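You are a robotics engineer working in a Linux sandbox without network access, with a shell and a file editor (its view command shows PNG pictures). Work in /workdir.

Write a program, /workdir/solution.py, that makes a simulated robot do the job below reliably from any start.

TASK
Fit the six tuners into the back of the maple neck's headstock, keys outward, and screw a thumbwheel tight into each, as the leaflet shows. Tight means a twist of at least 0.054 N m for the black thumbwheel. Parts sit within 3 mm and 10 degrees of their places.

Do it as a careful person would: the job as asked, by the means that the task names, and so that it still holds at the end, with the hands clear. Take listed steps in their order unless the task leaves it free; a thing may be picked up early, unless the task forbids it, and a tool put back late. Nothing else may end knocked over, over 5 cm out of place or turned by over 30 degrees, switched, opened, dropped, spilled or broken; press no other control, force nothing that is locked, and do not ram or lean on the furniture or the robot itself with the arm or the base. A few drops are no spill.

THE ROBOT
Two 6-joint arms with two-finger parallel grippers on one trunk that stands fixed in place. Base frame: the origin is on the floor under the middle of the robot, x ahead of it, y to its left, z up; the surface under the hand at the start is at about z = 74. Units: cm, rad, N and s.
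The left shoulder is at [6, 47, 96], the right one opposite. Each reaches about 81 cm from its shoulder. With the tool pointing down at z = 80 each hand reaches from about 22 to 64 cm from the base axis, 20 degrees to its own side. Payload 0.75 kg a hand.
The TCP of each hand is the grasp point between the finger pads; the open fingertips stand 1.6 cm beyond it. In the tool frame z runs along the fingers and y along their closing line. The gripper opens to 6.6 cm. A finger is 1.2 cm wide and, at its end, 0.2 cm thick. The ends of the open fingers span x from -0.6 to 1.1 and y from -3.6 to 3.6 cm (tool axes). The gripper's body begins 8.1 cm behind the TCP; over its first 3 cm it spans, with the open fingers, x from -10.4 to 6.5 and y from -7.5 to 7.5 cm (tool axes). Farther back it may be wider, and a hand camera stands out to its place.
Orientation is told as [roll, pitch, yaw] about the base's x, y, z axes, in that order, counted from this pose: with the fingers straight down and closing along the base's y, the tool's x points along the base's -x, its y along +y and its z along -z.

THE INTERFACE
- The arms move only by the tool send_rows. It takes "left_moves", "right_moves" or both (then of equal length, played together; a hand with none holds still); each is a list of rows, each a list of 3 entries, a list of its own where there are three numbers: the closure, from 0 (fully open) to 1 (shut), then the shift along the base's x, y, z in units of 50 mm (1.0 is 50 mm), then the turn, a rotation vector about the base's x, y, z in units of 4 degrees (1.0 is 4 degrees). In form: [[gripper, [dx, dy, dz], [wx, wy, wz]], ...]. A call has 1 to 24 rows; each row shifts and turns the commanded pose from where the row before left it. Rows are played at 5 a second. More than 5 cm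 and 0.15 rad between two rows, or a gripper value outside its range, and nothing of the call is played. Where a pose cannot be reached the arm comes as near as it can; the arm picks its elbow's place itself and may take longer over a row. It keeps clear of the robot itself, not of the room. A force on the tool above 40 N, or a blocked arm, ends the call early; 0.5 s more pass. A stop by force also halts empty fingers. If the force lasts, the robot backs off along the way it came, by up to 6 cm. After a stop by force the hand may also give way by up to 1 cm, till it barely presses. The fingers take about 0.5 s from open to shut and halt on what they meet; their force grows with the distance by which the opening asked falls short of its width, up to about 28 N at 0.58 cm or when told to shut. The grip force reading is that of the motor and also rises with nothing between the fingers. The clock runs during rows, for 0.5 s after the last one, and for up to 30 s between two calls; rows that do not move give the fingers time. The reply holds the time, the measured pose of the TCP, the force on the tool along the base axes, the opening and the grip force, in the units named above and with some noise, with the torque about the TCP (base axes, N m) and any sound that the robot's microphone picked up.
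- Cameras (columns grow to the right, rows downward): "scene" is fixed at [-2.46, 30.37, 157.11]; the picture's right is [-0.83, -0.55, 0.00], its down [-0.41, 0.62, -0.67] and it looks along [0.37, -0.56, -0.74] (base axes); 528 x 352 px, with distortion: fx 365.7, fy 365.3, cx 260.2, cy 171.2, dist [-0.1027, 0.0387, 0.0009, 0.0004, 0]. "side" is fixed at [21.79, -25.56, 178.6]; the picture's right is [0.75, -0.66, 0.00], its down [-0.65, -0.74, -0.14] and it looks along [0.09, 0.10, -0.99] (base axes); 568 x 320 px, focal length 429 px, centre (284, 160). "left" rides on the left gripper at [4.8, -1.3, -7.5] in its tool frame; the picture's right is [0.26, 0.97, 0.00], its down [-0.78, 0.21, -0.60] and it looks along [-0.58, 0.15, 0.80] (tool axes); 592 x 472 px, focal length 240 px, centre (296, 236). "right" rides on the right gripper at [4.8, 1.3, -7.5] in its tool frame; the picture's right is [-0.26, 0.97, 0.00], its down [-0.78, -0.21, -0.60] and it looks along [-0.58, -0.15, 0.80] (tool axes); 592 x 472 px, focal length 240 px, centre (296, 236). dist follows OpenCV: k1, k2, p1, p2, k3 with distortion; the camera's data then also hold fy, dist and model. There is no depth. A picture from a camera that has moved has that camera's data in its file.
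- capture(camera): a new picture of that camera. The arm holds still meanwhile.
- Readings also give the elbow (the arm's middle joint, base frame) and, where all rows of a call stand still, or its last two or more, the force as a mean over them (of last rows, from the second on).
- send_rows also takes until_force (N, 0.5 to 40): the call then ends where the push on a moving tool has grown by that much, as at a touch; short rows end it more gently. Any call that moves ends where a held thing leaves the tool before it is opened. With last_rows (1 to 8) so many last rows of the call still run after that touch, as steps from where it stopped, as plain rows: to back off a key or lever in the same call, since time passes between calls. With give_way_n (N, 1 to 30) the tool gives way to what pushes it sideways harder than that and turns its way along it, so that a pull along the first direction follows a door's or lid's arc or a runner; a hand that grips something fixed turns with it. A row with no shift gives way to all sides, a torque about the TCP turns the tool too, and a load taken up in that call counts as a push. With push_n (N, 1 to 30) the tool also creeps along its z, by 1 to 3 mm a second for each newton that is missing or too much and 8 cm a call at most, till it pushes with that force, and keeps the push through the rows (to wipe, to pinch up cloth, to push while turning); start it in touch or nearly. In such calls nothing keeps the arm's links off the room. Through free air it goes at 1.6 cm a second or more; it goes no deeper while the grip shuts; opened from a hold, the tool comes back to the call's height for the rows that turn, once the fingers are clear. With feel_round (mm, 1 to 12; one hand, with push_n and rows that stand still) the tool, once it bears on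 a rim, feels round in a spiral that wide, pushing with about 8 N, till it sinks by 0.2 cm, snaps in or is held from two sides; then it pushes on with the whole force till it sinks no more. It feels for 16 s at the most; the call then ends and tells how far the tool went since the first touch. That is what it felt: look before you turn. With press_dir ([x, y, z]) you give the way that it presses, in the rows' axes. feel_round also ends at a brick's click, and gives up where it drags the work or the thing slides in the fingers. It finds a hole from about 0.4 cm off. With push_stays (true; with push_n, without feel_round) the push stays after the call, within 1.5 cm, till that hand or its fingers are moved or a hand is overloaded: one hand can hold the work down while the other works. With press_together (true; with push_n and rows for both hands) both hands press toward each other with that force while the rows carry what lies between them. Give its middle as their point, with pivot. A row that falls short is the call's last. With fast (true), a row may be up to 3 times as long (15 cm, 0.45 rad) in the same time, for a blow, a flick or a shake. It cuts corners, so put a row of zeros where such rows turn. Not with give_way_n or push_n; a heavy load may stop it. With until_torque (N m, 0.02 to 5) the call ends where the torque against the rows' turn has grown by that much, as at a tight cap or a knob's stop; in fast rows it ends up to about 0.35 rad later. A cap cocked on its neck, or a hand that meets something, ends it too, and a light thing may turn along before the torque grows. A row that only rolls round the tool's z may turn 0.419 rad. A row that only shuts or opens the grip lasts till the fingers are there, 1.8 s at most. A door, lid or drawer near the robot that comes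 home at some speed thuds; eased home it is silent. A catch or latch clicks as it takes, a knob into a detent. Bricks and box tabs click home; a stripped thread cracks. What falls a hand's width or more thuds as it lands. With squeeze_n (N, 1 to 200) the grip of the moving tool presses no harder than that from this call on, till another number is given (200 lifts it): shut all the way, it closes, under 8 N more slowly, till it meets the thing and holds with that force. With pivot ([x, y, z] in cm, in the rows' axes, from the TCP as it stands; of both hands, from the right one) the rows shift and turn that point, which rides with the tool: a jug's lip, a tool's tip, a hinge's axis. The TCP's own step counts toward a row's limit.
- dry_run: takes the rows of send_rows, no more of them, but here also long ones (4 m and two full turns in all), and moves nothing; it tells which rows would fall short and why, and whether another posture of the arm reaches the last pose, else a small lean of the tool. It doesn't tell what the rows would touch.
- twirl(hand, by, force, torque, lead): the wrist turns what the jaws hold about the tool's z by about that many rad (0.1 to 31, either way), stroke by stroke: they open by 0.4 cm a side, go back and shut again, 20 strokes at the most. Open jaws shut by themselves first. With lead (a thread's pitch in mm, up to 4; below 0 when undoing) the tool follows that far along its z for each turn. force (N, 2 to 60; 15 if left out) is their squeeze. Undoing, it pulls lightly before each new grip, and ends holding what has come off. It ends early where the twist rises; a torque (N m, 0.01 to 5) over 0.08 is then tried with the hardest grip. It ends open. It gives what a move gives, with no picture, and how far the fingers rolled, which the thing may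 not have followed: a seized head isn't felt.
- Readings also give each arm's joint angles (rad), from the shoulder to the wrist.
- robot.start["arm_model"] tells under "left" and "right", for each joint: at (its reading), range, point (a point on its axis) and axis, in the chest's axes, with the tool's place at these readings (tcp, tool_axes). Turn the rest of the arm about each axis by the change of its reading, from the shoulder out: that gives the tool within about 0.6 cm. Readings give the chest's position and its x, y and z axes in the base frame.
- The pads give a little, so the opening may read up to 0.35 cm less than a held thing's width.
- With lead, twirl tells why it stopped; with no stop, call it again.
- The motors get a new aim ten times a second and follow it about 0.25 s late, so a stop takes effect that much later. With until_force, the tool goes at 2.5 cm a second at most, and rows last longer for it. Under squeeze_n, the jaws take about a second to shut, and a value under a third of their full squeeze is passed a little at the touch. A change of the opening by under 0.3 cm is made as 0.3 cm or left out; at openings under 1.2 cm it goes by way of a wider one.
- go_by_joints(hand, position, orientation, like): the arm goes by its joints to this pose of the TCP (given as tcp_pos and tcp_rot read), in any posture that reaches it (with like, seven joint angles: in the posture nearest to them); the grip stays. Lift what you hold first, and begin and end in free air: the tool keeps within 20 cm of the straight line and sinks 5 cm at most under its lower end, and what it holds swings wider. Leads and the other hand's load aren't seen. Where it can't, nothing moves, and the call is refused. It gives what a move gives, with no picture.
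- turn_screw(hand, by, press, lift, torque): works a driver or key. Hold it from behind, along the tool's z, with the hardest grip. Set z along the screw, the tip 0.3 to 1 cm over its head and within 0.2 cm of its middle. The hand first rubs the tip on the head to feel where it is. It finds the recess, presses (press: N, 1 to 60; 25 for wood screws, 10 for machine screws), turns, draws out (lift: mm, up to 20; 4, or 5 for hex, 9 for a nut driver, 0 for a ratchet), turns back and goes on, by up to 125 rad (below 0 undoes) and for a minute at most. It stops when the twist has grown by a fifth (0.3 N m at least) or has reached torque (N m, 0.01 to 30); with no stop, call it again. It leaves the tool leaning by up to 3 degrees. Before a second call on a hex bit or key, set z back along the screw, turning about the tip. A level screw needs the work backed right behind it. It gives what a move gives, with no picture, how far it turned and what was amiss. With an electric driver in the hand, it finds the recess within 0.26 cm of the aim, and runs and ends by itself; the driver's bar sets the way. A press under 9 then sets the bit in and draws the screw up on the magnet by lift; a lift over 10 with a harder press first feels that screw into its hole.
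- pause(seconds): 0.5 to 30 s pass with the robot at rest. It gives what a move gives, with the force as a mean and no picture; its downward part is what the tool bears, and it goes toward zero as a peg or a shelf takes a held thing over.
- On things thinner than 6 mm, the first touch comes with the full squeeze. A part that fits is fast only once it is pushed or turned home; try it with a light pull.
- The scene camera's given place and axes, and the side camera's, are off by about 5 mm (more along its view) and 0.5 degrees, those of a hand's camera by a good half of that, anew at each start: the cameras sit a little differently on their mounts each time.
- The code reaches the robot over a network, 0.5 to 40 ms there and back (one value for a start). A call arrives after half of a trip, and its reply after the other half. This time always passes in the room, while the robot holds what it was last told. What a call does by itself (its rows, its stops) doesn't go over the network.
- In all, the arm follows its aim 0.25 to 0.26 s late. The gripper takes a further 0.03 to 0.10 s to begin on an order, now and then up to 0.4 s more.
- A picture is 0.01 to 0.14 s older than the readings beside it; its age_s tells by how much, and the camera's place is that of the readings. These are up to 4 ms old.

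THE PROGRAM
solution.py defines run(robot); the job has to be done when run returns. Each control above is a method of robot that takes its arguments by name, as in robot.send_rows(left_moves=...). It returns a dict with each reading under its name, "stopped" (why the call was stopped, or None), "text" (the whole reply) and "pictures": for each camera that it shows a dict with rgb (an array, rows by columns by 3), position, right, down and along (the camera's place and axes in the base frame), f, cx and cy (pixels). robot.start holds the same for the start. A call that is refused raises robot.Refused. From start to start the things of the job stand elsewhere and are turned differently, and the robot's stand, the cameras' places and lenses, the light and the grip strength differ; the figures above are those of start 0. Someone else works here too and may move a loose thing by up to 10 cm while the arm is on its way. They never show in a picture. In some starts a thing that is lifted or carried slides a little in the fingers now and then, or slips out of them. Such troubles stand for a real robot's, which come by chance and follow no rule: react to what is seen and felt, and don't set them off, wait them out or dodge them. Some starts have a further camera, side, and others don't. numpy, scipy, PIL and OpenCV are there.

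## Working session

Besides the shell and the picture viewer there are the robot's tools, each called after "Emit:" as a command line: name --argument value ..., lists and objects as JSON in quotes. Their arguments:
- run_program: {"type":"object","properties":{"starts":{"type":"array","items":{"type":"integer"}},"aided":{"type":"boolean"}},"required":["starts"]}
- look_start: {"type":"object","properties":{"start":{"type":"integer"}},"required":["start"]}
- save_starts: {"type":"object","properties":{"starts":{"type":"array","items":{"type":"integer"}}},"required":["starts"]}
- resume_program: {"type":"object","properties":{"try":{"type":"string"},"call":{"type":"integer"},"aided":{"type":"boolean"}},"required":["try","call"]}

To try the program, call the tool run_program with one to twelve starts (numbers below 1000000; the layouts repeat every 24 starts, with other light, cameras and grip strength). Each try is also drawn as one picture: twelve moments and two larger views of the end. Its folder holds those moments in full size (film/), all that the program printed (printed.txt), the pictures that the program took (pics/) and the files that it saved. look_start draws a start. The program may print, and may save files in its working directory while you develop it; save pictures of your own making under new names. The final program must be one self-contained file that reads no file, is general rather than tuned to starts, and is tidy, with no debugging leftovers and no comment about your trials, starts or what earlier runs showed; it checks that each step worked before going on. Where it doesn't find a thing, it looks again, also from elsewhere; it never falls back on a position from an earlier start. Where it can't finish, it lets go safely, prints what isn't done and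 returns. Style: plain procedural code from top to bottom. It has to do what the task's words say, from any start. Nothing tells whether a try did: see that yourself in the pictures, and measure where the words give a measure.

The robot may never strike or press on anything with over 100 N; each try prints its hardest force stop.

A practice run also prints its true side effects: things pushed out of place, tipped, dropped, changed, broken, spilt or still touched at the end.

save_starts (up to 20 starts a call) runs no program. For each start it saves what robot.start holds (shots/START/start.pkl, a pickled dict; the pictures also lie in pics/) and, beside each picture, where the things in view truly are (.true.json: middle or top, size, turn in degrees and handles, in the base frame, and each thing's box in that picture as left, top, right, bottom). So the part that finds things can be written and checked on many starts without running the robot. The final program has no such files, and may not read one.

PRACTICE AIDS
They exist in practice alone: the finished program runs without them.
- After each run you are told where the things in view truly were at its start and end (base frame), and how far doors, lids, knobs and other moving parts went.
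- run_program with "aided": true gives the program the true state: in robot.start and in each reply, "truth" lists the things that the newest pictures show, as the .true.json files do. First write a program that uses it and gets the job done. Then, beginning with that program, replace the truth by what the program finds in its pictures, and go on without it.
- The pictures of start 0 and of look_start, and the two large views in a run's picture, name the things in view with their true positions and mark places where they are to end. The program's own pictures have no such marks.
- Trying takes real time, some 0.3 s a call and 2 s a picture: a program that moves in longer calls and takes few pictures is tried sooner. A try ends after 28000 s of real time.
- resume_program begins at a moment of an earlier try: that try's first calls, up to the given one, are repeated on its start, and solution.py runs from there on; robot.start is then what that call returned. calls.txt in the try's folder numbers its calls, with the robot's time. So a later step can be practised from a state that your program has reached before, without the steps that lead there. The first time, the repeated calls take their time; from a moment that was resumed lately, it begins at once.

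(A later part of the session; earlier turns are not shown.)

```bash
cd /workdir && sed -n 520,1130p sol.py
```

```text
                if len(dark) and dark[-1] < len(steps) - 1:
                    j = dark[-1]
                    rim.append(pixel + normal * np.interp(half, values[j:j + 2], steps[j:j + 2]))
            if len(rim) > 20:
                rims.append(np.array(rim))
    return rims


def circle_through(points):
    """Middle and radius of the level circle nearest to points."""
    flat = points[:, :2]
    a, b, c = np.linalg.lstsq(np.c_[2 * flat, np.ones(len(flat))], (flat ** 2).sum(1), rcond=None)[0]
    return np.array([a, b, np.sqrt(max(c + a * a + b * b, 0))])


def camera_over_headstock(view):
    """The camera's pose in the headstock's frame, from its pattern of holes; None if not seen."""
    rims = hole_rims(view)
    if len(rims) < 7:
        return None
    circles = np.array([circle_through(on_level(view, rim, FACE_Z)) for rim in rims])
    alike = np.abs(circles[:, 2:] / HOLE_RADII - 1) < 0.4
    guesses = []
    for yaw in np.radians(np.arange(-24, 25, 6)):
        pattern = (ALL_HOLES @ about_z(yaw).T)[:, :2]
        for k, j in zip(*np.nonzero(alike[:, :6])):
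            origin = circles[k, :2] - pattern[j]
            gaps = np.linalg.norm(circles[:, None, :2] - origin - pattern, axis=2) + 9 * ~alike
            guesses.append((np.minimum(gaps.min(0), 1).sum(), yaw, origin, gaps))
    if not guesses:
        return None
    _, yaw, origin, gaps = min(guesses, key=lambda guess: guess[0])
    pairs = [(rims[gaps[:, j].argmin()], j) for j in range(12) if gaps[:, j].min() < 1]
    if len(pairs) < 7 or sum(j < 6 for _, j in pairs) < 5:
        return None
    position, axes = (view.position - np.r_[origin, FACE_Z]) @ about_z(yaw), about_z(-yaw) @ view.axes
    eye = SimpleNamespace(focal=view.focal, centre=view.centre)

    def misfit(change):
        eye.position, eye.axes = position + change[:3], turn(change[3:]) @ axes
        return np.ravel([(circle_through(on_level(eye, rim, 0)) - np.r_[ALL_HOLES[j, :2], HOLE_RADII[j]])
                         * [1, 1, 0.3] * view.focal / np.linalg.norm(ALL_HOLES[j] - position) for rim, j in pairs])

    fit = least_squares(misfit, np.zeros(6), loss="soft_l1", f_scale=0.2)
    return (eye.position, eye.axes) if np.std(misfit(fit.x)) < 0.25 else None


def calibrate(arm, sightings):
    """Fit the joints' errors and the camera's tilt so that all sightings of the headstock agree.

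    Returns the headstock's pose.
    """
    mount, axes = arm.finger_mount

    def misfit(x):
        errors = [x[:6] / 0.05, x[6:9] / 0.005, x[9:12] / 0.03, x[14:] / 0.01]
        for view, (position, rot) in sightings:
            point, tool, _ = forward(arm, view.q + x[:6])
            tool = tool @ turn(x[6:9])
            seen = np.r_[x[12:14], FACE_Z] + about_z(x[14]) @ position
            errors += [(point + tool @ (mount + x[9:12]) - seen) / 0.05,
                       turn_vector(tool @ axes @ (about_z(x[14]) @ rot).T) / 0.003]
        return np.concatenate(errors)

    view, (position, _) = sightings[0]
    guess = np.r_[np.zeros(12), (view.position - position)[:2], 0]
    x = least_squares(misfit, guess, loss="soft_l1", f_scale=2).x
    arm.joint_error = x[:6]
    arm.mount = (turn(x[6:9]) @ (mount + x[9:12]), turn(x[6:9]) @ axes)
    arm.wall = x[13] + WALL_Y
    note_reading(arm, arm.reading)
    return SimpleNamespace(point=np.r_[x[12:14], FACE_Z], rot=about_z(x[14]))


# ---------------------------------------------------------------- the parts' shapes

def cone(*rings, middle=(0, 0)):
    """Corner points of a round piece along z, from pairs of radius and height."""
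    angles = np.linspace(0, 2 * np.pi, 24, endpoint=False)
    return np.vstack([np.c_[middle[0] + r * np.cos(angles), middle[1] + r * np.sin(angles), np.full(24, z)]
                      for r, z in rings])


def rounded_box(low, high, radius):
    ways = np.array([way for way in np.ndindex(5, 5, 5) if way != (2, 2, 2)]) - 2.0
    ways = ways[(ways != 0).all(1) | (np.abs(ways).max(1) == 2)]
    corners = [np.where(ways + tie > 0, np.subtract(high, radius), np.add(low, radius))
               for tie in np.array(list(np.ndindex(2, 2, 2))) - 0.5]
    return np.unique(np.vstack([corner + radius * unit(ways) for corner in corners]), axis=0)


def tuner_pieces(side):
    """Key, drum, gear box, collar, shaft, bushing, post and pin. The origin is the middle of the
    face that rests on the wood; z points to the dome, and y to the key on the treble side."""
    pieces = [rounded_box([-1.84, 2.3, 0.13], [-0.02, 3.9, 0.83], 0.32),
              cone((0.94, 0), (0.94, 1.02), (0.37, 1.4)),
              rounded_box([-1.32, -0.72, 0], [-0.6, 1.45, 0.92], 0.1),
              cone((0.37, 1.45), (0.37, 1.7), middle=(-0.93, 0.48))[:, [0, 2, 1]],
              cone((0.19, 1.7), (0.19, 2.3), middle=(-0.93, 0.48))[:, [0, 2, 1]],
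              cone((0.47, 0), (0.47, -0.87)),
              cone((0.26, 0), (0.26, -2.55)),
              cone((0.12, 0), (0.12, -0.37), middle=(-1.03, 0.82))]
    return [piece * [1, side, 1] for piece in pieces]


PIECES = {"treble": tuner_pieces(1), "bass": tuner_pieces(-1),
          "wheel": [cone((0.93, 0.14), (0.93, 0.75), (0.85, 0.8)), cone((0.19, 0.14), (0.19, -0.8))]}
# The directions of their own that point upward when parts lie loose.
TUNER_RESTS = [(0.987, 0.163, 0), (0.92, 0.115, 0.39), (-0.965, -0.26, 0), (-0.93, -0.28, 0.25),
               (0.07, -0.13, -0.99), (0.5, 0.045, -0.865), (-0.49, -0.21, -0.84), (0.35, 0.935, 0),
               (0, -0.63, 0.78)]
# Height and tilt of a tuner that hangs in a hole on its pin or its bushing.
TUNER_HUNG = [(0.55, 0.3), (0.9, 0)]
# Where and which way a fingertip can push a tuner round in its hole: on its key, shaft or gear box.
TWIST_PUSHES = np.array([[(-0.02, 3.1, 0.5), (-1, 0, 0)], [(-1.84, 3.1, 0.5), (1, 0, 0)],
                         [(-0.74, 1.9, 0.5), (-1, 0, 0)], [(-1.32, 1.2, 0.5), (1, 0, 0)],
                         [(-0.95, -0.72, 0.5), (0, 1, 0)]])
RESTS = {"treble": TUNER_RESTS, "bass": TUNER_RESTS, "wheel": [(0, 0, 1), (1, 0, 0), (0.76, 0, 0.65), (0, 0, -1)]}
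STOPOVER_RESTS = {"treble": TUNER_RESTS[0:3:2], "bass": TUNER_RESTS[0:3:2], "wheel": RESTS["wheel"][1:3]}


def new_part(kind, point, rot, sunk=False, score=0.0):
    """A part at a pose; a sunk one has its post or stem hidden in a hole."""
    return SimpleNamespace(kind=kind, point=np.array(point, float), rot=rot, sunk=sunk, score=score, hole=None)


def shown_pieces(part):
    return PIECES[part.kind][:(1 if part.kind == "wheel" else 5) if part.sunk else None]


def middle_of(part):
    return part.point + part.rot @ [0, 0, 0.45]


def resting(kind, up, level):
    """A part that lies on a level with this direction of its own upward."""
    up = unit(np.multiply(up, [1, -1 if kind == "bass" else 1, 1.0]))
    rot = Rotation.align_vectors([UP], [up])[0].as_matrix()
    return new_part(kind, [0, 0, level - (np.vstack(PIECES[kind]) @ up).min()], rot)


def across(along):
    """Two axes square to a direction, and that direction, as columns."""
    along = unit(along)
    right = unit(np.cross(along, np.eye(3)[np.abs(along).argmin()]))
    return np.transpose([right, np.cross(along, right), along])


def outline(pieces, eye, spacing):
    """Points on the outline of convex pieces as seen from an eye, and their outward normals."""
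    axes = across(-eye)

    def flat(points):
        local = (points - eye) @ axes
        return local[:, :2] / local[:, 2:] * np.linalg.norm(eye)

    hulls, points, normals, owners = [], [], [], []
    for k, piece in enumerate(pieces):
        corners = piece[cv2.convexHull(np.float32(flat(piece)), returnPoints=False)[:, 0]]
        corners = np.vstack([corners, corners[:1]])
        hulls.append(flat(corners))
        lengths = np.r_[0, np.cumsum(np.linalg.norm(np.diff(hulls[k], axis=0), axis=1))]
        marks = np.arange(spacing / 2, lengths[-1], spacing)
        edge = np.searchsorted(lengths, marks) - 1
        ways = corners[edge + 1] - corners[edge]
        points.append(corners[edge] + ways * ((marks - lengths[edge]) / np.diff(lengths)[edge])[:, None])
        normals.append(unit(np.cross(ways, points[k] - eye)))
        owners += [k] * len(marks)
    points, normals, owners = np.vstack(points), np.vstack(normals), np.array(owners)
    beside, free = flat(points + 0.12 * normals), np.ones(len(points), bool)
    for k, hull in enumerate(hulls):
        ways, gaps = np.diff(hull, axis=0), beside[:, None] - hull[:-1]
        free &= (owners == k) | (ways[:, 0] * gaps[..., 1] < ways[:, 1] * gaps[..., 0]).any(1)
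    return points[free], normals[free]


# ---------------------------------------------------------------- finding parts in pictures

EYES = Rotation.random(400, random_state=0).apply(UP)
OUTLINES = {}


def rough_outlines(part):
    """Outlines of 48 points each, as seen from all of the directions in EYES."""
    if (part.kind, part.sunk) not in OUTLINES:
        rings = [np.hstack(outline(shown_pieces(part), 20 * eye, 0.08)) for eye in EYES]
        OUTLINES[part.kind, part.sunk] = np.array(
            [ring[np.linspace(0, len(ring) - 1, 48).astype(int)] for ring in rings])
    return OUTLINES[part.kind, part.sunk]


def sees(view, points):
    near = np.linalg.norm(points - view.position, axis=-1) < 36
    return near & (sample(view.free, project(view, points)) > 0.9)


def edge_patch(view, middle):
    """For 16 directions, where near a place an edge has a calm background beyond it; 10 px a cm."""
    axes = across(middle - view.position)
    grid = np.dstack(np.meshgrid(*2 * [np.arange(-140, 140) / 20 + 0.025]))
    pixels = project(view, middle + grid @ axes[:, :2].T)
    tone = cv2.resize(sample(view.tone, pixels), (140, 140), interpolation=cv2.INTER_AREA)
    free = sample(view.free, pixels[::2, ::2]) > 0.9
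    dx, dy = cv2.Sobel(tone, -1, 1, 0) / 8, cv2.Sobel(tone, -1, 0, 1) / 8
    xx, xy, yy = (dx * dx).sum(2), (dx * dy).sum(2), (dy * dy).sum(2)
    busy = cv2.blur(np.sqrt(xx + yy), (3, 3))
    maps = []
    for angle in np.arange(16) * np.pi / 8:
        c, s = float(np.cos(angle)), float(np.sin(angle))
        square = np.maximum(c * c * xx + 2 * c * s * xy + s * s * yy, 0)
        beyond = cv2.warpAffine(busy, np.array([[1, 0, -3.5 * c], [0, 1, -3.5 * s]]), (140, 140), borderValue=1)
        edge = np.sqrt(square) / (np.sqrt(square) + 0.07 + 1.5 * beyond) * (square / (xx + yy + 1e-9)) ** 4
        edge = cv2.GaussianBlur(cv2.dilate(edge * free, np.ones((3, 3), np.uint8)), (0, 0), 0.8)
        maps.append(np.where(free, edge, 0.25))
    return axes, np.float32(maps)


def search(views, spot, guesses, span):
    """Slide and turn each guess about a spot to where it fits roughly best; the best come first."""
    steps = np.arange(-span, span + 0.01, 0.25)
    shifts = np.array([[x, y, 0] for x in steps for y in steps])
    patches = [(view, *edge_patch(view, spot)) for view in views]
    found = []
    for guess in guesses:
        round_part = guess.kind == "wheel" and abs(guess.rot[2, 2]) > 0.99
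        rots = np.array([about_z(yaw) @ guess.rot for yaw in np.radians(np.arange(1 if round_part else 36) * 10)])
        origins = np.c_[spot[:2] - (rots @ [0, 0, 0.45])[:, :2], np.full(len(rots), guess.point[2])]
        score = 0
        for view, axes, maps in patches:
            rings = rough_outlines(guess)[((view.position - spot) @ rots @ EYES.T).argmax(1)]
            local = (rings[..., :3] @ rots.transpose(0, 2, 1) + origins[:, None] - view.position) @ axes
            normals = rings[..., 3:] @ rots.transpose(0, 2, 1) @ axes
            pixels = local[..., :2] / local[..., 2:] * np.linalg.norm(spot - view.position) * 10 + 69.5
            way = np.round(np.arctan2(normals[..., 1], normals[..., 0]) * 8 / np.pi) % 16
            index = (way * 140 * 140 + pixels.round() @ [1, 140]).astype(np.int32)
            moves = ((shifts @ axes[:, :2] * 10).round() @ [1, 140]).astype(np.int32)
            score = score + maps.take(index[..., None] + moves, mode="clip").mean(1) / len(views)
        k, j = np.unravel_index(score.argmax(), score.shape)
        found.append(new_part(guess.kind, origins[k] + shifts[j], rots[k], guess.sunk, score[k, j]))
    return sorted(found, key=lambda part: -part.score)


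def nearest_edges(view, points, normals, reach):
    """How far along each normal a likely outline lies within reach, how likely it is, and if it shows."""
    slant = np.linalg.norm(project(view, points + 0.01 * normals) - project(view, points), axis=1) / 0.01 + 1e-3
    count = int(reach * np.median(slant) / 0.5) + 2
    steps = np.arange(-count - 4, count + 10) * 0.5 / slant[:, None]
    line = project(view, points[:, None] + steps[..., None] * normals[:, None])
    steep = 2 * np.linalg.norm(ndimage.gaussian_filter1d(sample(view.tone, line), 1, axis=1, order=1), axis=2)
    beyond = np.roll(ndimage.uniform_filter1d(steep, 5, axis=1), -7, axis=1)
    likely = steep / (steep + 0.04 + 1.5 * beyond) * (steep == ndimage.maximum_filter1d(steep, 5, axis=1))
    near = (likely * np.exp(-(steps / (reach + 0.5 / slant[:, None])) ** 2))[:, 4:-9]
    rows, best = np.arange(len(points)), near.argmax(1) + 4
    a, b, c = (steep[rows, best + k] for k in (-1, 0, 1))
    offset = steps[rows, best] + np.clip(0.5 * (a - c) / np.minimum(a - 2 * b + c, -1e-6), -1, 1) * 0.5 / slant
    return offset, likely[rows, best], (sample(view.free, line[:, count + 2:count + 9:3]) > 0.9).all(1)


def fit_part(part, views, slack=(0.5, 0.5, 0.2, 0.1, 0.1, 0.2), axes=np.eye(3)):
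    """Move a part till its outline lies on the views' edges.

    Slack is how far it may shift along and turn about the axes. The score is the share
    of the outline that edges bear out, less something for the slack used.
    """
    point, rot, change = part.point, part.rot, np.zeros(6)
    hold = (0.15 / np.array(slack)) ** 2
    for reach in (0.35, 0.25, 0.18, 0.12, 0.1):
        rows, offsets, weights = [], [], []
        for view in views:
            points, normals = outline(shown_pieces(part), (view.position - point) @ rot,
                                      0.1 if part.kind == "wheel" else 0.14)
            points, normals = points @ rot.T, normals @ rot.T
            offset, likely, shows = nearest_edges(view, point + points, normals, reach)
            rows.append(np.c_[normals @ axes, np.cross(points, normals) @ axes][shows])
            offsets.append(offset[shows])
            weights.append(np.clip((likely[shows] - 0.2) / 0.35, 0, 1))
        rows, offsets, weights = np.vstack(rows), np.concatenate(offsets), np.concatenate(weights)
        step = np.zeros(6)
        for _ in range(4):
            weight = weights / (1 + ((offsets - rows @ step) / (0.5 * reach)) ** 2) ** 2
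            step = np.linalg.solve(rows.T * weight @ rows + np.diag(hold), rows.T * weight @ offsets - hold * change)
        point, rot, change = point + axes @ step[:3], turn(axes @ step[3:]) @ rot, change + step
    score = (weights * np.exp(-((offsets - rows @ step) / 0.1) ** 2)).sum() / max(len(weights), 20)
< truncated lines 284-316 >
...oat32(np.where(wood, 1, np.where(mat, -1, -0.3)))


# ---------------------------------------------------------------- the bench

def prism(middle, top, half=(0, 0), yaw=0.0, radius=0.0):
    """An upright obstacle: a rectangle, widened by a radius, up to a height."""
    return np.array([middle[0], middle[1], yaw, half[0], half[1], radius, top])


def beside(prisms, points):
    """The level distances from points (..., 3) to the prisms' sides, as (..., prisms)."""
    x, y, yaw, half_x, half_y, radius, _ = np.float32(prisms).T
    dx, dy = points[..., :1] - x, points[..., 1:2] - y
    u = np.abs(dx * np.cos(yaw) + dy * np.sin(yaw)) - half_x
    v = np.abs(dy * np.cos(yaw) - dx * np.sin(yaw)) - half_y
    return np.hypot(np.maximum(u, 0), np.maximum(v, 0)) + np.minimum(np.maximum(u, v), 0) - radius


def bench_grid(head, z):
    x, y = np.meshgrid(np.arange(-29.5, 11, 0.25), np.arange(-58, 21, 0.25), indexing="ij")
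    return np.dstack([x + head.point[0], y + head.point[1], np.full(x.shape, z)])


def fixed_prisms(head):
    """What stands fixed round the headstock, and the robot's stand."""
    yaw = turn_vector(head.rot)[2]
    return [prism(head.point + head.rot @ [x, y, 0], top, half, yaw)
            for (x, y), half, top in FIXTURES] + [prism((0, 0), STAND_Z, (STAND_X, 99))]


def match_block(points, votes, half):
    """The place and yaw at which a rectangle matches a grid of votes best."""
    cells = np.dstack(np.meshgrid(*2 * [np.arange(-11, 11.1, 0.25)], indexing="ij"))
    options = []
    for yaw in np.radians(np.arange(0, 180, 2)):
        gap = beside([prism((0, 0), 0, half, yaw)], cells)[..., 0]
        pattern = np.clip(-gap / 0.2, -1, 1) * np.clip(2 - np.abs(gap) * 1.5, 0.2 * (gap < 0), 1)
        match = cv2.filter2D(np.float32(votes), -1, pattern / np.abs(pattern).sum(), borderType=cv2.BORDER_CONSTANT)
        middle = points.reshape(-1, 3)[match.argmax()]
        options.append((match.max(), prism(middle, middle[2], half, yaw)))
    return max(options, key=lambda option: option[0])


def find_blocks(views, head):
    """The two wooden blocks that the parts came in, as prisms."""
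    images, options = [woodiness(view) for view in views], []
    grids = [bench_grid(head, top) for _, top in BLOCKS]
    votes = [mean_over(views, images, points)[0] for points in grids]
    for order in ((0, 1), (1, 0)):
        total, blocks = 0, []
        for k in order:
            free = beside(blocks + fixed_prisms(head)[1:], grids[k]).min(-1) > 0.5
            match, block = match_block(grids[k], votes[k] * free, BLOCKS[k][0])
            total, blocks = total + match, blocks + [block] * int(match > 0.3)
        options.append((total, blocks))
    return max(options, key=lambda option: option[0])[1]


def guesses_on(level, kinds):
    """The ways in which parts can lie on a level, or stand in a hole there."""
    guesses = [resting(kind, up, level) for kind in kinds for up in RESTS[kind]]
    if level > TABLE_Z:
        guesses += [new_part(kind, [0, 0, level], np.eye(3), sunk=True) for kind in kinds]
        guesses += [new_part(kind, [0, 0, level + height], turn([tilt * (1 if kind == "bass" else -1), 0, 0]), True)
                    for kind in kinds if kind != "wheel" for height, tilt in TUNER_HUNG]
    return guesses


def belief(part):
    """A fit's score, weighed: chrome outlines score lower, and wheels mostly stand upright."""
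    return part.score + (0.12 if part.kind != "wheel" else 0.04 * (part.rot[2, 2] > 0.95))


def identify(views, spot, guesses, span=1.25):
    """The guess that the views bear out best near a spot."""
    views = sorted((view for view in views if sees(view, spot[None])[0]),
                   key=lambda view: np.linalg.norm(view.position - spot))[:4]
    if len(views) < 2:
        return new_part("wheel", spot, np.eye(3))
    rough = search(views, spot, guesses, span)
    tried = [part for part in rough if part.kind == "wheel"][:5] + [part for part in rough if part.kind != "wheel"][:5]
    return max((fit_part(part, views) for part in tried if part.score > 0.25), key=belief, default=rough[0])


def part_prisms(part):
    prisms = []
    for piece in shown_pieces(part):
        points = part.point + piece @ part.rot.T
        middle, size, angle = cv2.minAreaRect(np.float32(points[:, :2]))
        radius = min(size) * (0.2 if len(piece) > 100 else 0.45)
        prisms.append(prism(middle, points[:, 2].max(), np.divide(size, 2) - radius, np.radians(angle), radius))
    return prisms


def overlap(part, other):
    middles = np.array([part.point + part.rot @ piece.mean(0) for piece in shown_pieces(part)[:2]])
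    return beside(part_prisms(other), middles).min() < 0.35


def find_parts(views, bench):
    """The tuners and thumbwheels, not yet known, that the views show on the mat, the blocks and the headstock."""
    fixed, known, found = fixed_prisms(bench.head), bench.loose + fitted_parts(bench), []
    standing = fixed[2:] + [one for part in known for one in part_prisms(part)]
    kinds = [kind for kind in KINDS if still_loose(bench, kind)]
    for support in fixed[:2] + bench.blocks:
        taken = [one for one in standing if one[-1] > support[-1]]
        for spot, detail in busy_spots(views, bench_grid(bench.head, support[-1] + 1)):
            level = level_under(bench, spot, 0.5 if support[-1] > TABLE_Z else 0.2)
            if kinds and level == support[-1] and beside([support], spot) < 0.5 and beside(taken, spot).min() > 0.3:
                part = identify(views, spot, guesses_on(level, kinds if detail > 0.05 else ["wheel"]))
                # The headstock's holes and edges bear out a false guess more easily.
                if belief(part) > (0.73 if level == FACE_Z else 0.56):
                    found.append(part)
    parts = []
    for part in sorted(found, key=belief, reverse=True):
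        if not any(overlap(part, other) for other in parts + known):
            parts.append(part)
    return parts


def note_parts(views, bench):
    """Add what the views show to the loose parts, and forget doubtful ones beyond the number that there are."""
    parts, bench.loose = sorted(bench.loose + find_parts(views, bench), key=belief, reverse=True), []
    for kind in KINDS:
        count = still_loose(bench, kind)
        bench.loose += [part for k, part in enumerate(part for part in parts if part.kind == kind)
                        if k < count or (count and belief(part) > 0.7)]


def still_loose(bench, kind):
    return COUNTS[kind] - sum(part.kind == kind for part in fitted_parts(bench))


def level_under(bench, point, margin=0):
    """The top of what a part would rest on there."""
    supports = np.array(fixed_prisms(bench.head)[:2] + bench.blocks)
    return supports[beside(supports, point) < margin, -1].max()


def fitted_parts(bench):
    return [part for part in bench.tuners + bench.wheels if part is not None]


def obstacles(bench, *but):
    parts = [part for part in bench.loose + fitted_parts(bench) if not any(part is other for other in but)]
    return np.array(fixed_prisms(bench.head) + bench.blocks + [one for part in parts for one in part_prisms(part)])


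# ---------------------------------------------------------------- choosing grips

def wheel_grips():
    """Ways to hold a thumbwheel, as (middle of the fingertips, approach, closing line, width, cost)."""
    options = [([0.33, 0, 0.47], [-1, 0, 0], [0, 0, 1], 0.66, 2)]
    for degrees in range(0, 181, 5):
        s, c = np.sin(np.radians(degrees)), np.cos(np.radians(degrees))
        height = min(0.47 - 0.55 * c + 0.2 * s * c, 0.62 - 0.47 * s if degrees > 100 else 1)
        options.append(([-0.45 * s, 0, height], [-s, 0, -c], [0, 1, 0], 1.8, 0))
    return options


def tuner_grips():
    """The same for a tuner: by the box's face or corner, end to end, by the drum, key, bushing or post."""
    options = []

    def add(skew, tips, approach, closing, width, cost):
        rot = about_z(-np.radians(skew))
        options.append((rot @ tips, rot @ approach, rot @ closing, width, cost))

    for degrees in range(-135, 136, 5):
        s, c = np.sin(np.radians(degrees)), np.cos(np.radians(degrees))
        height = 0.18 + 0.47 * abs(s) + 0.4 * max(-c, 0)
        if -65 <= degrees <= 60:
            add(0, [-0.19, 0.15 - 0.6 * s, height], [0, -s, -c], [1, 0, 0], 2.24, 0)
        add(0, [-0.3 - 0.55 * s, 1.48, height], [-s, 0, -c], [0, 1, 0], 4.8, 1.5)
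        if 30 <= degrees <= 65:
            add(-23, [-0.7, 1.635, height], [-s, 0, -c], [0, 1, 0], 5.15, 4)
        for skew, depth in ((-8, 0.3), (0, 0.42), (10, 0.45), (20, 0.42)) if degrees >= 20 else ():
            cost = 8 - 10 * depth + 0.1 * abs(skew)
            add(skew, [0.47 * abs(c) - depth, 0, height], [-s, 0, -c], [0, 1, 0], 1.85, cost)
        if abs(degrees) <= 120 and degrees % 10 == 0:
            add(0, [-0.93 - 0.4 * s, 3.1 - 0.4 * c, 0.48], [-s, -c, 0], [0, 0, 1], 0.68, 0.7)
        for skew in range(-33, 30, 12) if degrees >= 80 and degrees % 10 == 0 else ():
            add(skew, [-0.4 * s, 0, -1.75 - 0.4 * c], [-s, 0, -c], [0, 1, 0], 0.5, 2)
            add(skew + 180, [-0.4 * s, 0, -1.85 - 0.4 * c], [-s, 0, -c], [0, 1, 0], 0.5, 2)
            if degrees >= 90:
                add(skew, [-0.4 * s, 0, -0.9 - 0.6 * c], [-s, 0, -c], [0, 1, 0], 0.92, 2.5)
    for degrees in (30, 40, 45, 50, 55, 57.5, 60, 62.5):
        s, c = np.sin(np.radians(degrees)), np.cos(np.radians(degrees))
        for skew in (-26, -29, -32, -35):
            for depth, raised in ((0.8, 0), (0.8, 0.3), (0.55, 0.3)):
                cost = 11 - 5 * depth + 3 * raised + 0.3 * abs(skew + 29)
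                add(skew, [-0.26, depth, 0.18 + 0.47 * s + raised], [0, s, -c], [1, 0, 0], CORNER_WIDTH, cost)
    return options


def all_grips(kind):
    """The hand's poses in a part's frame, with the camera on either side."""
    mirror = np.array([1, -1 if kind == "bass" else 1, 1])
    grips = []
    for tips, approach, closing, width, cost in wheel_grips() if kind == "wheel" else tuner_grips():
        z = mirror * approach
        for y in (mirror * closing, -mirror * closing):
            grips.append(SimpleNamespace(point=mirror * tips - 0.4 * z, rot=np.transpose([np.cross(y, z), y, z]),
                                         width=width, cost=cost))
    return grips


GRIPS = {kind: all_grips(kind) for kind in KINDS}


def hand_at(part, hold):
    return part.point + part.rot @ hold.point, part.rot @ hold.rot


def pose_costs(arm, prisms, points, rots, openings):
    """How awkward each pose of the hand is: by lean, reach and clearance. Infinite where it won't do."""
    costs = np.full(len(points), np.inf)
    lean, askew = np.degrees(np.arccos(np.clip(-rots[:, 2, 2], -1, 1))), np.abs(rots[:, 2, 1])
    tried = np.nonzero((lean < MOST_LEAN) & (askew < 0.6))[0]
    if len(tried):
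        spare = np.min([room(arm, points[tried] + height * UP, rots[tried]) for height in (0, 2, 4)], axis=0)
        q = inverse(arm, points[tried], rots[tried])[0]
        above = inverse(arm, points[tried] * [1, 1, 0] + (FACE_Z + 7) * UP, rots[tried], q[:, 3])[0]
        smooth = (q[:, 4] * above[:, 4] > 0) & (np.abs(q[:, 3] - above[:, 3]) < 0.8)
        wrist = 0.15 * (q[:, 3] ** 2 + q[:, 5] ** 2) + 2 * (q[:, 4] < 0)
        costs[tried] = np.where((spare > -0.5) & smooth, 4 * np.exp(-np.maximum(spare, -1) / 1.2) + wrist, np.inf)
        costs[tried] += 20 * np.maximum(0.1 - spare, 0)
    costs += (lean / 60) ** 2 + 0.1 * np.maximum(lean - 55, 0) + 20 * np.maximum(askew - 0.4, 0)
    costs += 2 * np.maximum(rots[:, 2, 0], 0)
    tried = np.nonzero(np.isfinite(costs))[0]
    padding = np.float32(0.1 + 0.035 * np.linalg.norm(HAND_POINTS, axis=1))
    for first in range(0, len(tried), 200):
        some = tried[first:first + 200]
        hand = HAND_POINTS + (openings[some, None] / 2 * HAND_SIDES)[..., None] * [0, 1, 0]
        hand = np.float32(points[some, None] + hand @ rots[some].transpose(0, 2, 1))
        near = prisms[beside(prisms, points[some]).min(0) < 18]
        above = hand[..., 2:] - np.float32(near[:, -1])
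        aside = beside(near, hand)
        gaps = np.hypot(np.maximum(aside, 0), np.maximum(above, 0)) + np.minimum(np.maximum(aside, above), 0)
        gaps = (gaps - padding[:, None]).min(1)
        costs[some] += np.where(gaps.min(1) > -0.35, 1.5 * np.exp(-np.maximum(gaps, -1) / 0.3).sum(1), np.inf)
        costs[some] += 25 * np.maximum(-0.1 - gaps.min(1), 0)
    return costs


def hold_costs(arm, prisms, parts, holds, gap):
    """The costs of the hand at each part (rows) in each grip (columns), open by a gap."""
    hold_points, hold_rots = np.array([hold.point for hold in holds]), np.array([hold.rot for hold in holds])
    points = np.array([part.point + hold_points @ part.rot.T for part in parts])
    rots = np.array([part.rot @ hold_rots for part in parts])
    openings = np.tile([hold.width + gap for hold in holds], len(parts))
    return pose_costs(arm, prisms, points.reshape(-1, 3), rots.reshape(-1, 3, 3), openings).reshape(len(parts), -1)


def alike(part):
    """The poses in which a part fills the same room."""
    return [new_part(part.kind, part.point, part.rot @ about_z(angle), part.sunk)
            for angle in np.radians(np.arange(0, 360, 10) if part.kind == "wheel" else [0])]


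def free_spots(bench, prisms):
    """Five roomy places on the mat, not far from the headstock."""
    points = bench_grid(bench.head, TABLE_Z)[24::6, 80:-40:6].reshape(-1, 3)
    points = points[points[:, 0] < bench.head.point[0]]
    worth = np.minimum(beside(prisms[1:], points).min(1), 6) - 0.05 * np.linalg.norm(points - bench.head.point, axis=1)
    spots = []
    for _ in range(5):
        spots.append(points[worth.argmax()])
        worth[np.linalg.norm(points - spots[-1], axis=1) < 5] = -99
    return spots


def stopovers(bench, kind, prisms):
    """Poses on free patches of the mat, where a part can be laid down and taken anew."""
    poses = []
    for spot in free_spots(bench, prisms):
        for up in STOPOVER_RESTS[kind]:
            lying = resting(kind, up, TABLE_Z)
            shape = np.vstack(PIECES[kind]) @ lying.rot.T
            for rot in (about_z(yaw) for yaw in np.radians(np.arange(0, 360, 15))):
                point = lying.point + (spot - rot @ (shape.min(0) + shape.max(0)) / 2) * [1, 1, 0]
                if beside(prisms[1:], point + shape[::9] @ rot.T).min() > 0.8:
                    poses.append(new_part(kind, point, rot @ lying.rot))
    return poses


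def choose(arm, bench, kind, prisms, holds, so_far, goals):
    """The grip and the pose to take a part to next: a goal or, where that is too awkward, a stopover.

    Returns the grip's index and the pose, or None.
    """
    costs = hold_costs(arm, prisms, goals, holds, RELEASE_GAP) + so_far
    costs += [[20 * (beside(prisms[prisms[:, -1] > goal.point[2] + 0.4], goal.point).min() < 1.2 and kind != "wheel")]
              for goal in goals]
    targets = list(goals)
```

```bash
cd /workdir && sed -n 1130,1450p sol.py
```

```text
    targets = list(goals)
    stops = stopovers(bench, kind, prisms) if costs.min() > STOPOVER_COST + 4 else []
    if stops:
        finish = hold_costs(arm, prisms, goals, GRIPS[kind], RELEASE_GAP).min(0) + [hold.cost for hold in GRIPS[kind]]
        ending = [hold for hold, cost in zip(GRIPS[kind], finish) if np.isfinite(cost)]
        usable = np.nonzero(np.isfinite(so_far))[0]
        if ending and len(usable):
            retake = (hold_costs(arm, prisms, stops, ending, TAKE_GAP) + finish[np.isfinite(finish)]).min(1)
            more = np.full((len(stops), len(holds)), np.inf)
            more[:, usable] = hold_costs(arm, prisms, stops, [holds[k] for k in usable], RELEASE_GAP)
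            costs, targets = np.vstack([costs, more + so_far + retake[:, None] + STOPOVER_COST]), targets + stops
    row, column = np.unravel_index(costs.argmin(), costs.shape)
    return (column, targets[row], costs.min()) if np.isfinite(costs.min()) else None


def plan_take(arm, bench, part, goals):
    """The part's pose (one of those alike) and the grip in which to take it; None if there is none."""
    prisms, poses, holds = obstacles(bench, part), alike(part), GRIPS[part.kind]
    costs = hold_costs(arm, prisms, poses, holds, TAKE_GAP) + [hold.cost for hold in holds]
    costs += bench.luck.uniform(0, 2 * np.clip(bench.setbacks - 2, 0, 4), costs.shape)
    choice = choose(arm, bench, part.kind, prisms, holds, costs.min(0), goals)
    return choice and (poses[costs[:, choice[0]].argmin()], holds[choice[0]], choice[1], choice[2])


def plan_push(arm, bench, part):
    """How shut fingers can best push a hemmed-in part to more room: their first place, their way and their axes."""
    others, middle = obstacles(bench, part), middle_of(part)
    shape = part.point + np.vstack(PIECES[part.kind]) @ part.rot.T
    walls, level = others[others[:, -1] > shape[:, 2].min() + 0.5], shape[:, 2].min()
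    rots = np.array([leaning(heading, lean) for heading in range(-90, 151, 30) for lean in (0, 15, 30, 45)])
    options = []
    for axes in map(about_z, np.radians(np.arange(0, 360, 15))):
        local, way = (shape - middle) @ axes, PUSH_LENGTH * axes[:, 0]
        start = np.r_[middle[:2], level + 1] + (local[np.abs(local[:, 1]) < 0.8, 0].min() - 1) * axes[:, 0]
        gaps = [beside(walls, shape[::5] + share * way).min() for share in (0, 0.25, 0.5, 0.8)]
        if min(gaps) > min(gaps[0], 0.5) - 0.3:
            costs = sum(pose_costs(arm, prisms, np.tile(start + share * way, (len(rots), 1)), rots, np.zeros(len(rots)))
                        for share, prisms in ((0, obstacles(bench)), (0.5, others), (1, others)))
            options.append((costs.min() - 4 * min(gaps[-1], 3), start, way, rots[costs.argmin()]))
    cost, *push = min(options, key=lambda option: option[0], default=[np.inf])
    return push if np.isfinite(cost) else None


def plan_twist(arm, bench, tuner, seat):
    """How shut fingers can best push a tuner round toward its seat: the places that they pass, and their axes."""
    twist = twist_from(seat, tuner)
    rots = np.array([leaning(heading, lean) for heading in range(-60, 121, 10) for lean in range(0, 66, 5)])
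    tips = finger_sections(0)[:, 0].reshape(-1, 3) @ rots.transpose(0, 2, 1)
    foot = np.c_[tips.mean(1)[:, :2], tips[..., 2].min(1)]
    options = []
    for place, way in TWIST_PUSHES * [1, -1 if tuner.kind == "bass" else 1, 1]:
        lever = np.cross(way, place)[2] * np.sign(twist)
        path, costs = [], 2 / lever if lever > 0 else np.inf
        for share, gap in ((0, 0.5), (0.1, -0.1), (0.4, -0.2), (0.7, -0.25), (1, -0.3)):
            axes = about_z(twist - share * np.clip(twist, -0.9, 0.9)) @ seat.rot
            back = ((tips - foot[:, None]) @ axes @ way).max(1, keepdims=True) + gap
            path.append(seat.point + (place - back * way) @ axes.T - foot)
            prisms = obstacles(bench, tuner) if share else obstacles(bench)
            costs = costs + pose_costs(arm, prisms, path[-1], rots, np.zeros(len(rots))) / 5
        options.append((costs.min(), np.array(path)[:, costs.argmin()], rots[costs.argmin()]))
    cost, *push = min(options, key=lambda option: option[0])
    return push if np.isfinite(cost) else None


def tuner_seat(bench, hole):
    seat = new_part(KINDS[hole // 3], bench.head.point + bench.head.rot @ POST_HOLES[hole],
                    bench.head.rot @ about_z(-np.pi / 2), sunk=True)
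    seat.hole = hole
    return seat


def wheel_seats(bench, hole):
    """The poses of a thumbwheel just entered in a tuner."""
    seats = alike(new_part("wheel", [*bench.tuners[hole].point[:2], FACE_Z + WHEEL_ENTERED], np.eye(3), sunk=True))
    for seat in seats:
        seat.hole = hole
    return seats


# ---------------------------------------------------------------- looking about

def find_headstock(arm):
    """Search the bench for the headstock, and calibrate the arm on it. None if it isn't seen."""
    for x, y in [(x, y) for y in (-8, -22, 4, -36) for x in (52, 63, 42)]:
        view = look_at(arm, np.array([x, y, FACE_Z]), 20)
        if arm.mount is arm.given_mount:
            calibrate_mount(arm, [view])
            place_view(arm, view)
        sighting = camera_over_headstock(view)
        if sighting is None:
            continue
        middle = np.r_[(view.position - view.axes @ sighting[1].T @ sighting[0])[:2], FACE_Z]
        views = [view] + [look_at(arm, middle, distance, swing, lean) for swing, lean, distance in CALIBRATION_VIEWS]
        sightings = [(view, sighting) for view, sighting in zip(views, map(camera_over_headstock, views)) if sighting]
        if len(sightings) > 3:
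            return calibrate(arm, sightings)
    return None


def survey(arm, bench):
    """Look over the mat for the blocks and the loose parts; from the second time on, also from other sides."""
    swing, columns = (0, 25, -25)[bench.surveys % 3], (4, -10, -25)[bench.surveys == 0:]
    bench.surveys += 1
    views = [look_at(arm, np.r_[bench.head.point[:2] + [x, y], TABLE_Z], 27, swing, 8)
             for k, y in enumerate((14, 4, -6, -17, -29, -42)) for x in columns[::(-1) ** k]]
    bench.blocks, bench.loose = find_blocks(views, bench.head), []
    note_parts(views, bench)


def look_round(arm, target):
    """Close views of a place from three sides, the nearest side first."""
    order = 1 if (arm.point - target) @ about_z(np.radians(bearing(arm, target)))[:, 1] + arm.q[3] < 0 else -1
    return [look_at(arm, target, distance, swing, lean) for swing, lean, distance in CLOSE_VIEWS[::order]]


def inspect(arm, bench, part):
    """Look closely at a loose part and its neighbours. Returns it as now seen, or None if it is gone."""
    spot = middle_of(part)
    views, kinds = look_round(arm, spot), ["wheel"] if part.kind == "wheel" else ["treble", "bass"]
    seen = identify(views, spot, guesses_on(level_under(bench, spot, 0.2), kinds))
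    others = [other for other in bench.loose if other is not part]
    for other in others:
        if sum(sees(view, middle_of(other)[None])[0] for view in views) > 1:
            again = fit_part(other, views)
            if belief(again) > 0.75:
                other.point, other.rot = again.point, again.rot
    if belief(seen) < 0.66:
        bench.loose = others
        return None
    seen = fit_part(seen, views)
    bench.loose = [other for other in others if not overlap(other, seen)] + [seen]
    note_parts(views, bench)
    return seen


def track_neck(bench, views):
    """Follow the neck, which may slide along its cradle, by its holes or by the tuners in it."""
    seats = [tuner_seat(bench, hole) for hole in range(6) if bench.tuners[hole]]

    def refit(slide, some):
        return [fit_part(new_part(seat.kind, seat.point + slide * bench.head.rot[:, 1], seat.rot, True), views)
                for seat in some]

    if seats:
        slide = 0
        if np.median([tuner.score for tuner in refit(0, seats)]) < 0.5:
            slide = max(np.arange(-2, 2.1, 0.4), key=lambda slide: sum(tuner.score for tuner in refit(slide, seats)))
        shifts = [tuner.point - seat.point for tuner, seat in zip(refit(slide, seats), seats) if tuner.score > 0.45]
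    else:
        shifts = [view.position - bench.head.rot @ sighting[0] - bench.head.point
                  for view, sighting in zip(views, map(camera_over_headstock, views)) if sighting]
    shift = np.median(shifts, axis=0) * [1, 1, 0] if shifts else np.zeros(3)
    if np.linalg.norm(shift) > 0.12:
        for thing in [bench.head] + fitted_parts(bench):
            thing.point = thing.point + shift


def is_seated(seat, tuner):
    off, askew = tuner.point - seat.point, np.degrees(turn_vector(tuner.rot @ seat.rot.T))
    return (tuner.score > 0.42 and np.linalg.norm(off[:2]) < 0.45 and -0.35 < off[2] < 0.2
            and np.linalg.norm(askew[:2]) < 6 and abs(askew[2]) < 9)


def twist_from(seat, tuner):
    return turn_vector(tuner.rot @ seat.rot.T)[2]


def tuner_astray(seat, views, may_lie):
    """The best fit of a tuner that hangs in a seat's hole, turned any way, or lies over it."""
    guesses = guesses_on(FACE_Z, [seat.kind])
    hung = identify(views, middle_of(seat), [guess for guess in guesses if guess.sunk], 0.25)
    other = identify(views, middle_of(seat), guesses) if may_lie else hung
    return other if other.score > hung.score + 0.08 else hung


def is_empty(seat, views):
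    """Whether a view shows the whole rim of a seat's hole."""
    circles = [circle_through(on_level(view, rim, FACE_Z)) for view in views for rim in hole_rims(view)]
    return any(np.linalg.norm(circle - [*seat.point[:2], HOLE_RADII[0]]) < 0.35 for circle in circles)


def wheel_on(tuner, views):
    """The thumbwheel that stands in a tuner, or None."""
    guesses = [new_part("wheel", tuner.point + height * UP, np.eye(3), True) for height in (1.4, 1.7, 2.0)]
    wheel = max((fit_part(guess, views, (0.15, 0.15, 0.3, 0.05, 0.05, 0.05)) for guess in guesses), key=belief)
    off = wheel.point - tuner.point
    return wheel if wheel.score > 0.6 and np.linalg.norm(off[:2]) < 0.25 and 1.2 < off[2] < 2.05 else None


def review(arm, bench, hole):
    """Look closely at a hole of the headstock, and note what is in it and what lies about."""
    views = look_round(arm, bench.head.point + bench.head.rot @ POST_HOLES[hole] * 0.7 + UP)
    track_neck(bench, views)
    seat = tuner_seat(bench, hole)
    tuner = fit_part(seat, views)
    wheel = wheel_on(tuner, views) if bench.tuners[hole] or any(bench.entered) else None
    if not is_seated(seat, tuner) or tuner.score < 0.6:
        other = tuner_astray(seat, views, wheel is None)
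        if other.score > tuner.score and (wheel is None or abs(twist_from(seat, other)) > 0.2):
            tuner, wheel = other, None
    empty = wheel is None and is_empty(seat, views)
    seated = wheel is not None or (not empty and is_seated(seat, tuner))
    bench.tuners[hole], bench.wheels[hole] = tuner if seated else None, wheel
    if wheel is None:
        bench.turns[hole] = 0
    bench.loose = [part for part in bench.loose if not overlap(part, seat)]
    neighbours = [part for part in fitted_parts(bench) if np.linalg.norm((part.point - tuner.point)[:2]) < 2.5]
    if not seated and not empty and not neighbours:
        bench.loose.append(tuner)
    note_parts(views, bench)


# ---------------------------------------------------------------- handling parts

def held_part(arm):
    rot = arm.rot @ arm.held.rot.T
    return new_part(arm.held.kind, arm.point - rot @ arm.held.point, rot)


def check_hold(arm, view):
    """Look how the part really sits between the fingers. False if it isn't there."""
    if abs(arm.opening - arm.held.width) > 0.35:
        return False
    part, fits = held_part(arm), []
    slips = [(x, z, pivot) for x in (-0.4, 0, 0.4) for z in (0, 0.4) for pivot in (-0.3, 0, 0.3)]
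    for x, z, pivot in [(0, 0, 0)] + slips:
        swing = turn(pivot * arm.rot[:, 1])
        point = arm.point + arm.rot @ [x, 0, z] + swing @ (part.point - arm.point)
        guess = new_part(part.kind, point, swing @ part.rot)
        fits.append(fit_part(guess, [view], (0.25, 0.08, 0.25, 0.05, 0.15, 0.08), arm.rot))
        fits[-1].score -= 0.4 * np.linalg.norm([x, z, pivot])
        if fits[0].score > 0.75:
            break
    best = max(fits, key=lambda fit: fit.score)
    if best.score > 0.4:
        # One picture tells little about depth, so a small shift along the line of sight is left out.
        sight = unit(view.point - view.position)
        shift = sight * np.clip((hand_at(best, arm.held)[0] - view.point) @ sight, -0.3, 0.3)
        arm.held.point, arm.held.rot = (view.point + shift - best.point) @ best.rot, best.rot.T @ view.rot
    return True


def still_there(part, view):
    return fit_part(part, [view], (0.1, 0.1, 0.1, 0.05, 0.05, 0.05)).score > 0.3


def take(arm, bench, part, pose, hold):
    """Pick up a part, standing in a pose, with a grip. False if that didn't work."""
    point, rot = hand_at(pose, hold)
    if not travel(arm, point + 3 * UP, rot, hold.width + TAKE_GAP) or not still_there(pose, snap(arm)):
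        return False
    if not (move_to(arm, point + 1.2 * UP, rot, 0.1, 0.4) and move_to(arm, point, rot)):
        rise(arm, 2)
        return False
    grip(arm, 0, squeeze_n=SQUEEZE[part.kind])
    if abs(arm.opening - hold.width) > 0.3:
        grip(arm, hold.width + TAKE_GAP)
        rise(arm, 2)
        return False
    slip = (arm.point - point) @ rot * [1, 0, 1]
    arm.held = SimpleNamespace(kind=part.kind, point=hold.point + hold.rot @ slip, rot=hold.rot, width=hold.width)
    height = 3.3 if part.sunk and part.kind != "wheel" else 1.5
    rise(arm, height)
    if arm.point[2] < point[2] + height - 1 and abs(arm.opening - hold.width) < 0.35:
        let_go(arm)
        return False
    bench.loose = [other for other in bench.loose if other is not part]
    if part.sunk and part.kind != "wheel" and part.rot[2, 2] > 0.995 and abs(part.point[2] - BLOCKS[0][1]) < 0.25:
        bench.berths.append(new_part(part.kind, part.point, about_z(turn_vector(part.rot)[2]), sunk=True))
    return True


def let_go(arm):
    relax(arm)
    grip(arm, arm.held.width + RELEASE_GAP)
    arm.held = None
    rise(arm, 2)


def heights_over(target):
    """The heights at which a part pauses on its way down: a tuner's post enters first, then its bushing."""
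    return (3.3, 2.95, 1.25) if target.sunk and target.kind != "wheel" else (1.4, 0.85)


def free_place(arm, bench):
    """The held part as it is, on a free patch of the mat."""
    part = held_part(arm)
    lowest = min((np.vstack(PIECES[part.kind]) @ part.rot[2]).min(),
                 arm.point[2] - part.point[2] + (HAND_POINTS @ arm.rot[2]).min() - 0.2)
    places = [new_part(part.kind, spot - lowest * UP, about_z(yaw) @ part.rot)
              for spot in free_spots(bench, obstacles(bench)) for yaw in np.radians(np.arange(0, 360, 30))]
    return max(places, key=lambda place: min(room(arm, *hand_at(place, arm.held)), 3))


def berths_for(bench, kind):
    return [berth for berth in bench.berths if berth.kind == kind]


def carry(arm, bench, goals, target):
    """Bring the held part over a target, or over another if it has shifted too much in the fingers.

    Returns the pose that it is over, or None if the part is lost.
    """
    prisms = obstacles(bench)

    def cost():
        return min(hold_costs(arm, prisms, [target], [arm.held], RELEASE_GAP)[0, 0], 99)

    bearable = 1.5 * min(cost(), 40) + 5
    for _ in range(4):
        view, planned = snap(arm), hand_at(target, arm.held)[1]
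        if not check_hold(arm, view):
            return None
        if not target.sunk and angle_between(hand_at(target, arm.held)[1], planned) < 0.2:
            target.rot = planned @ arm.held.rot.T
        if cost() > bearable:
            choices = (choose(arm, bench, arm.held.kind, prisms, [arm.held], np.zeros(1), some)
                       for some in (goals, berths_for(bench, arm.held.kind)) if some)
            target = next((choice[1] for choice in choices if choice), None) or free_place(arm, bench)
            bearable = 1.5 * cost() + 5
        point, rot = hand_at(target, arm.held)
```

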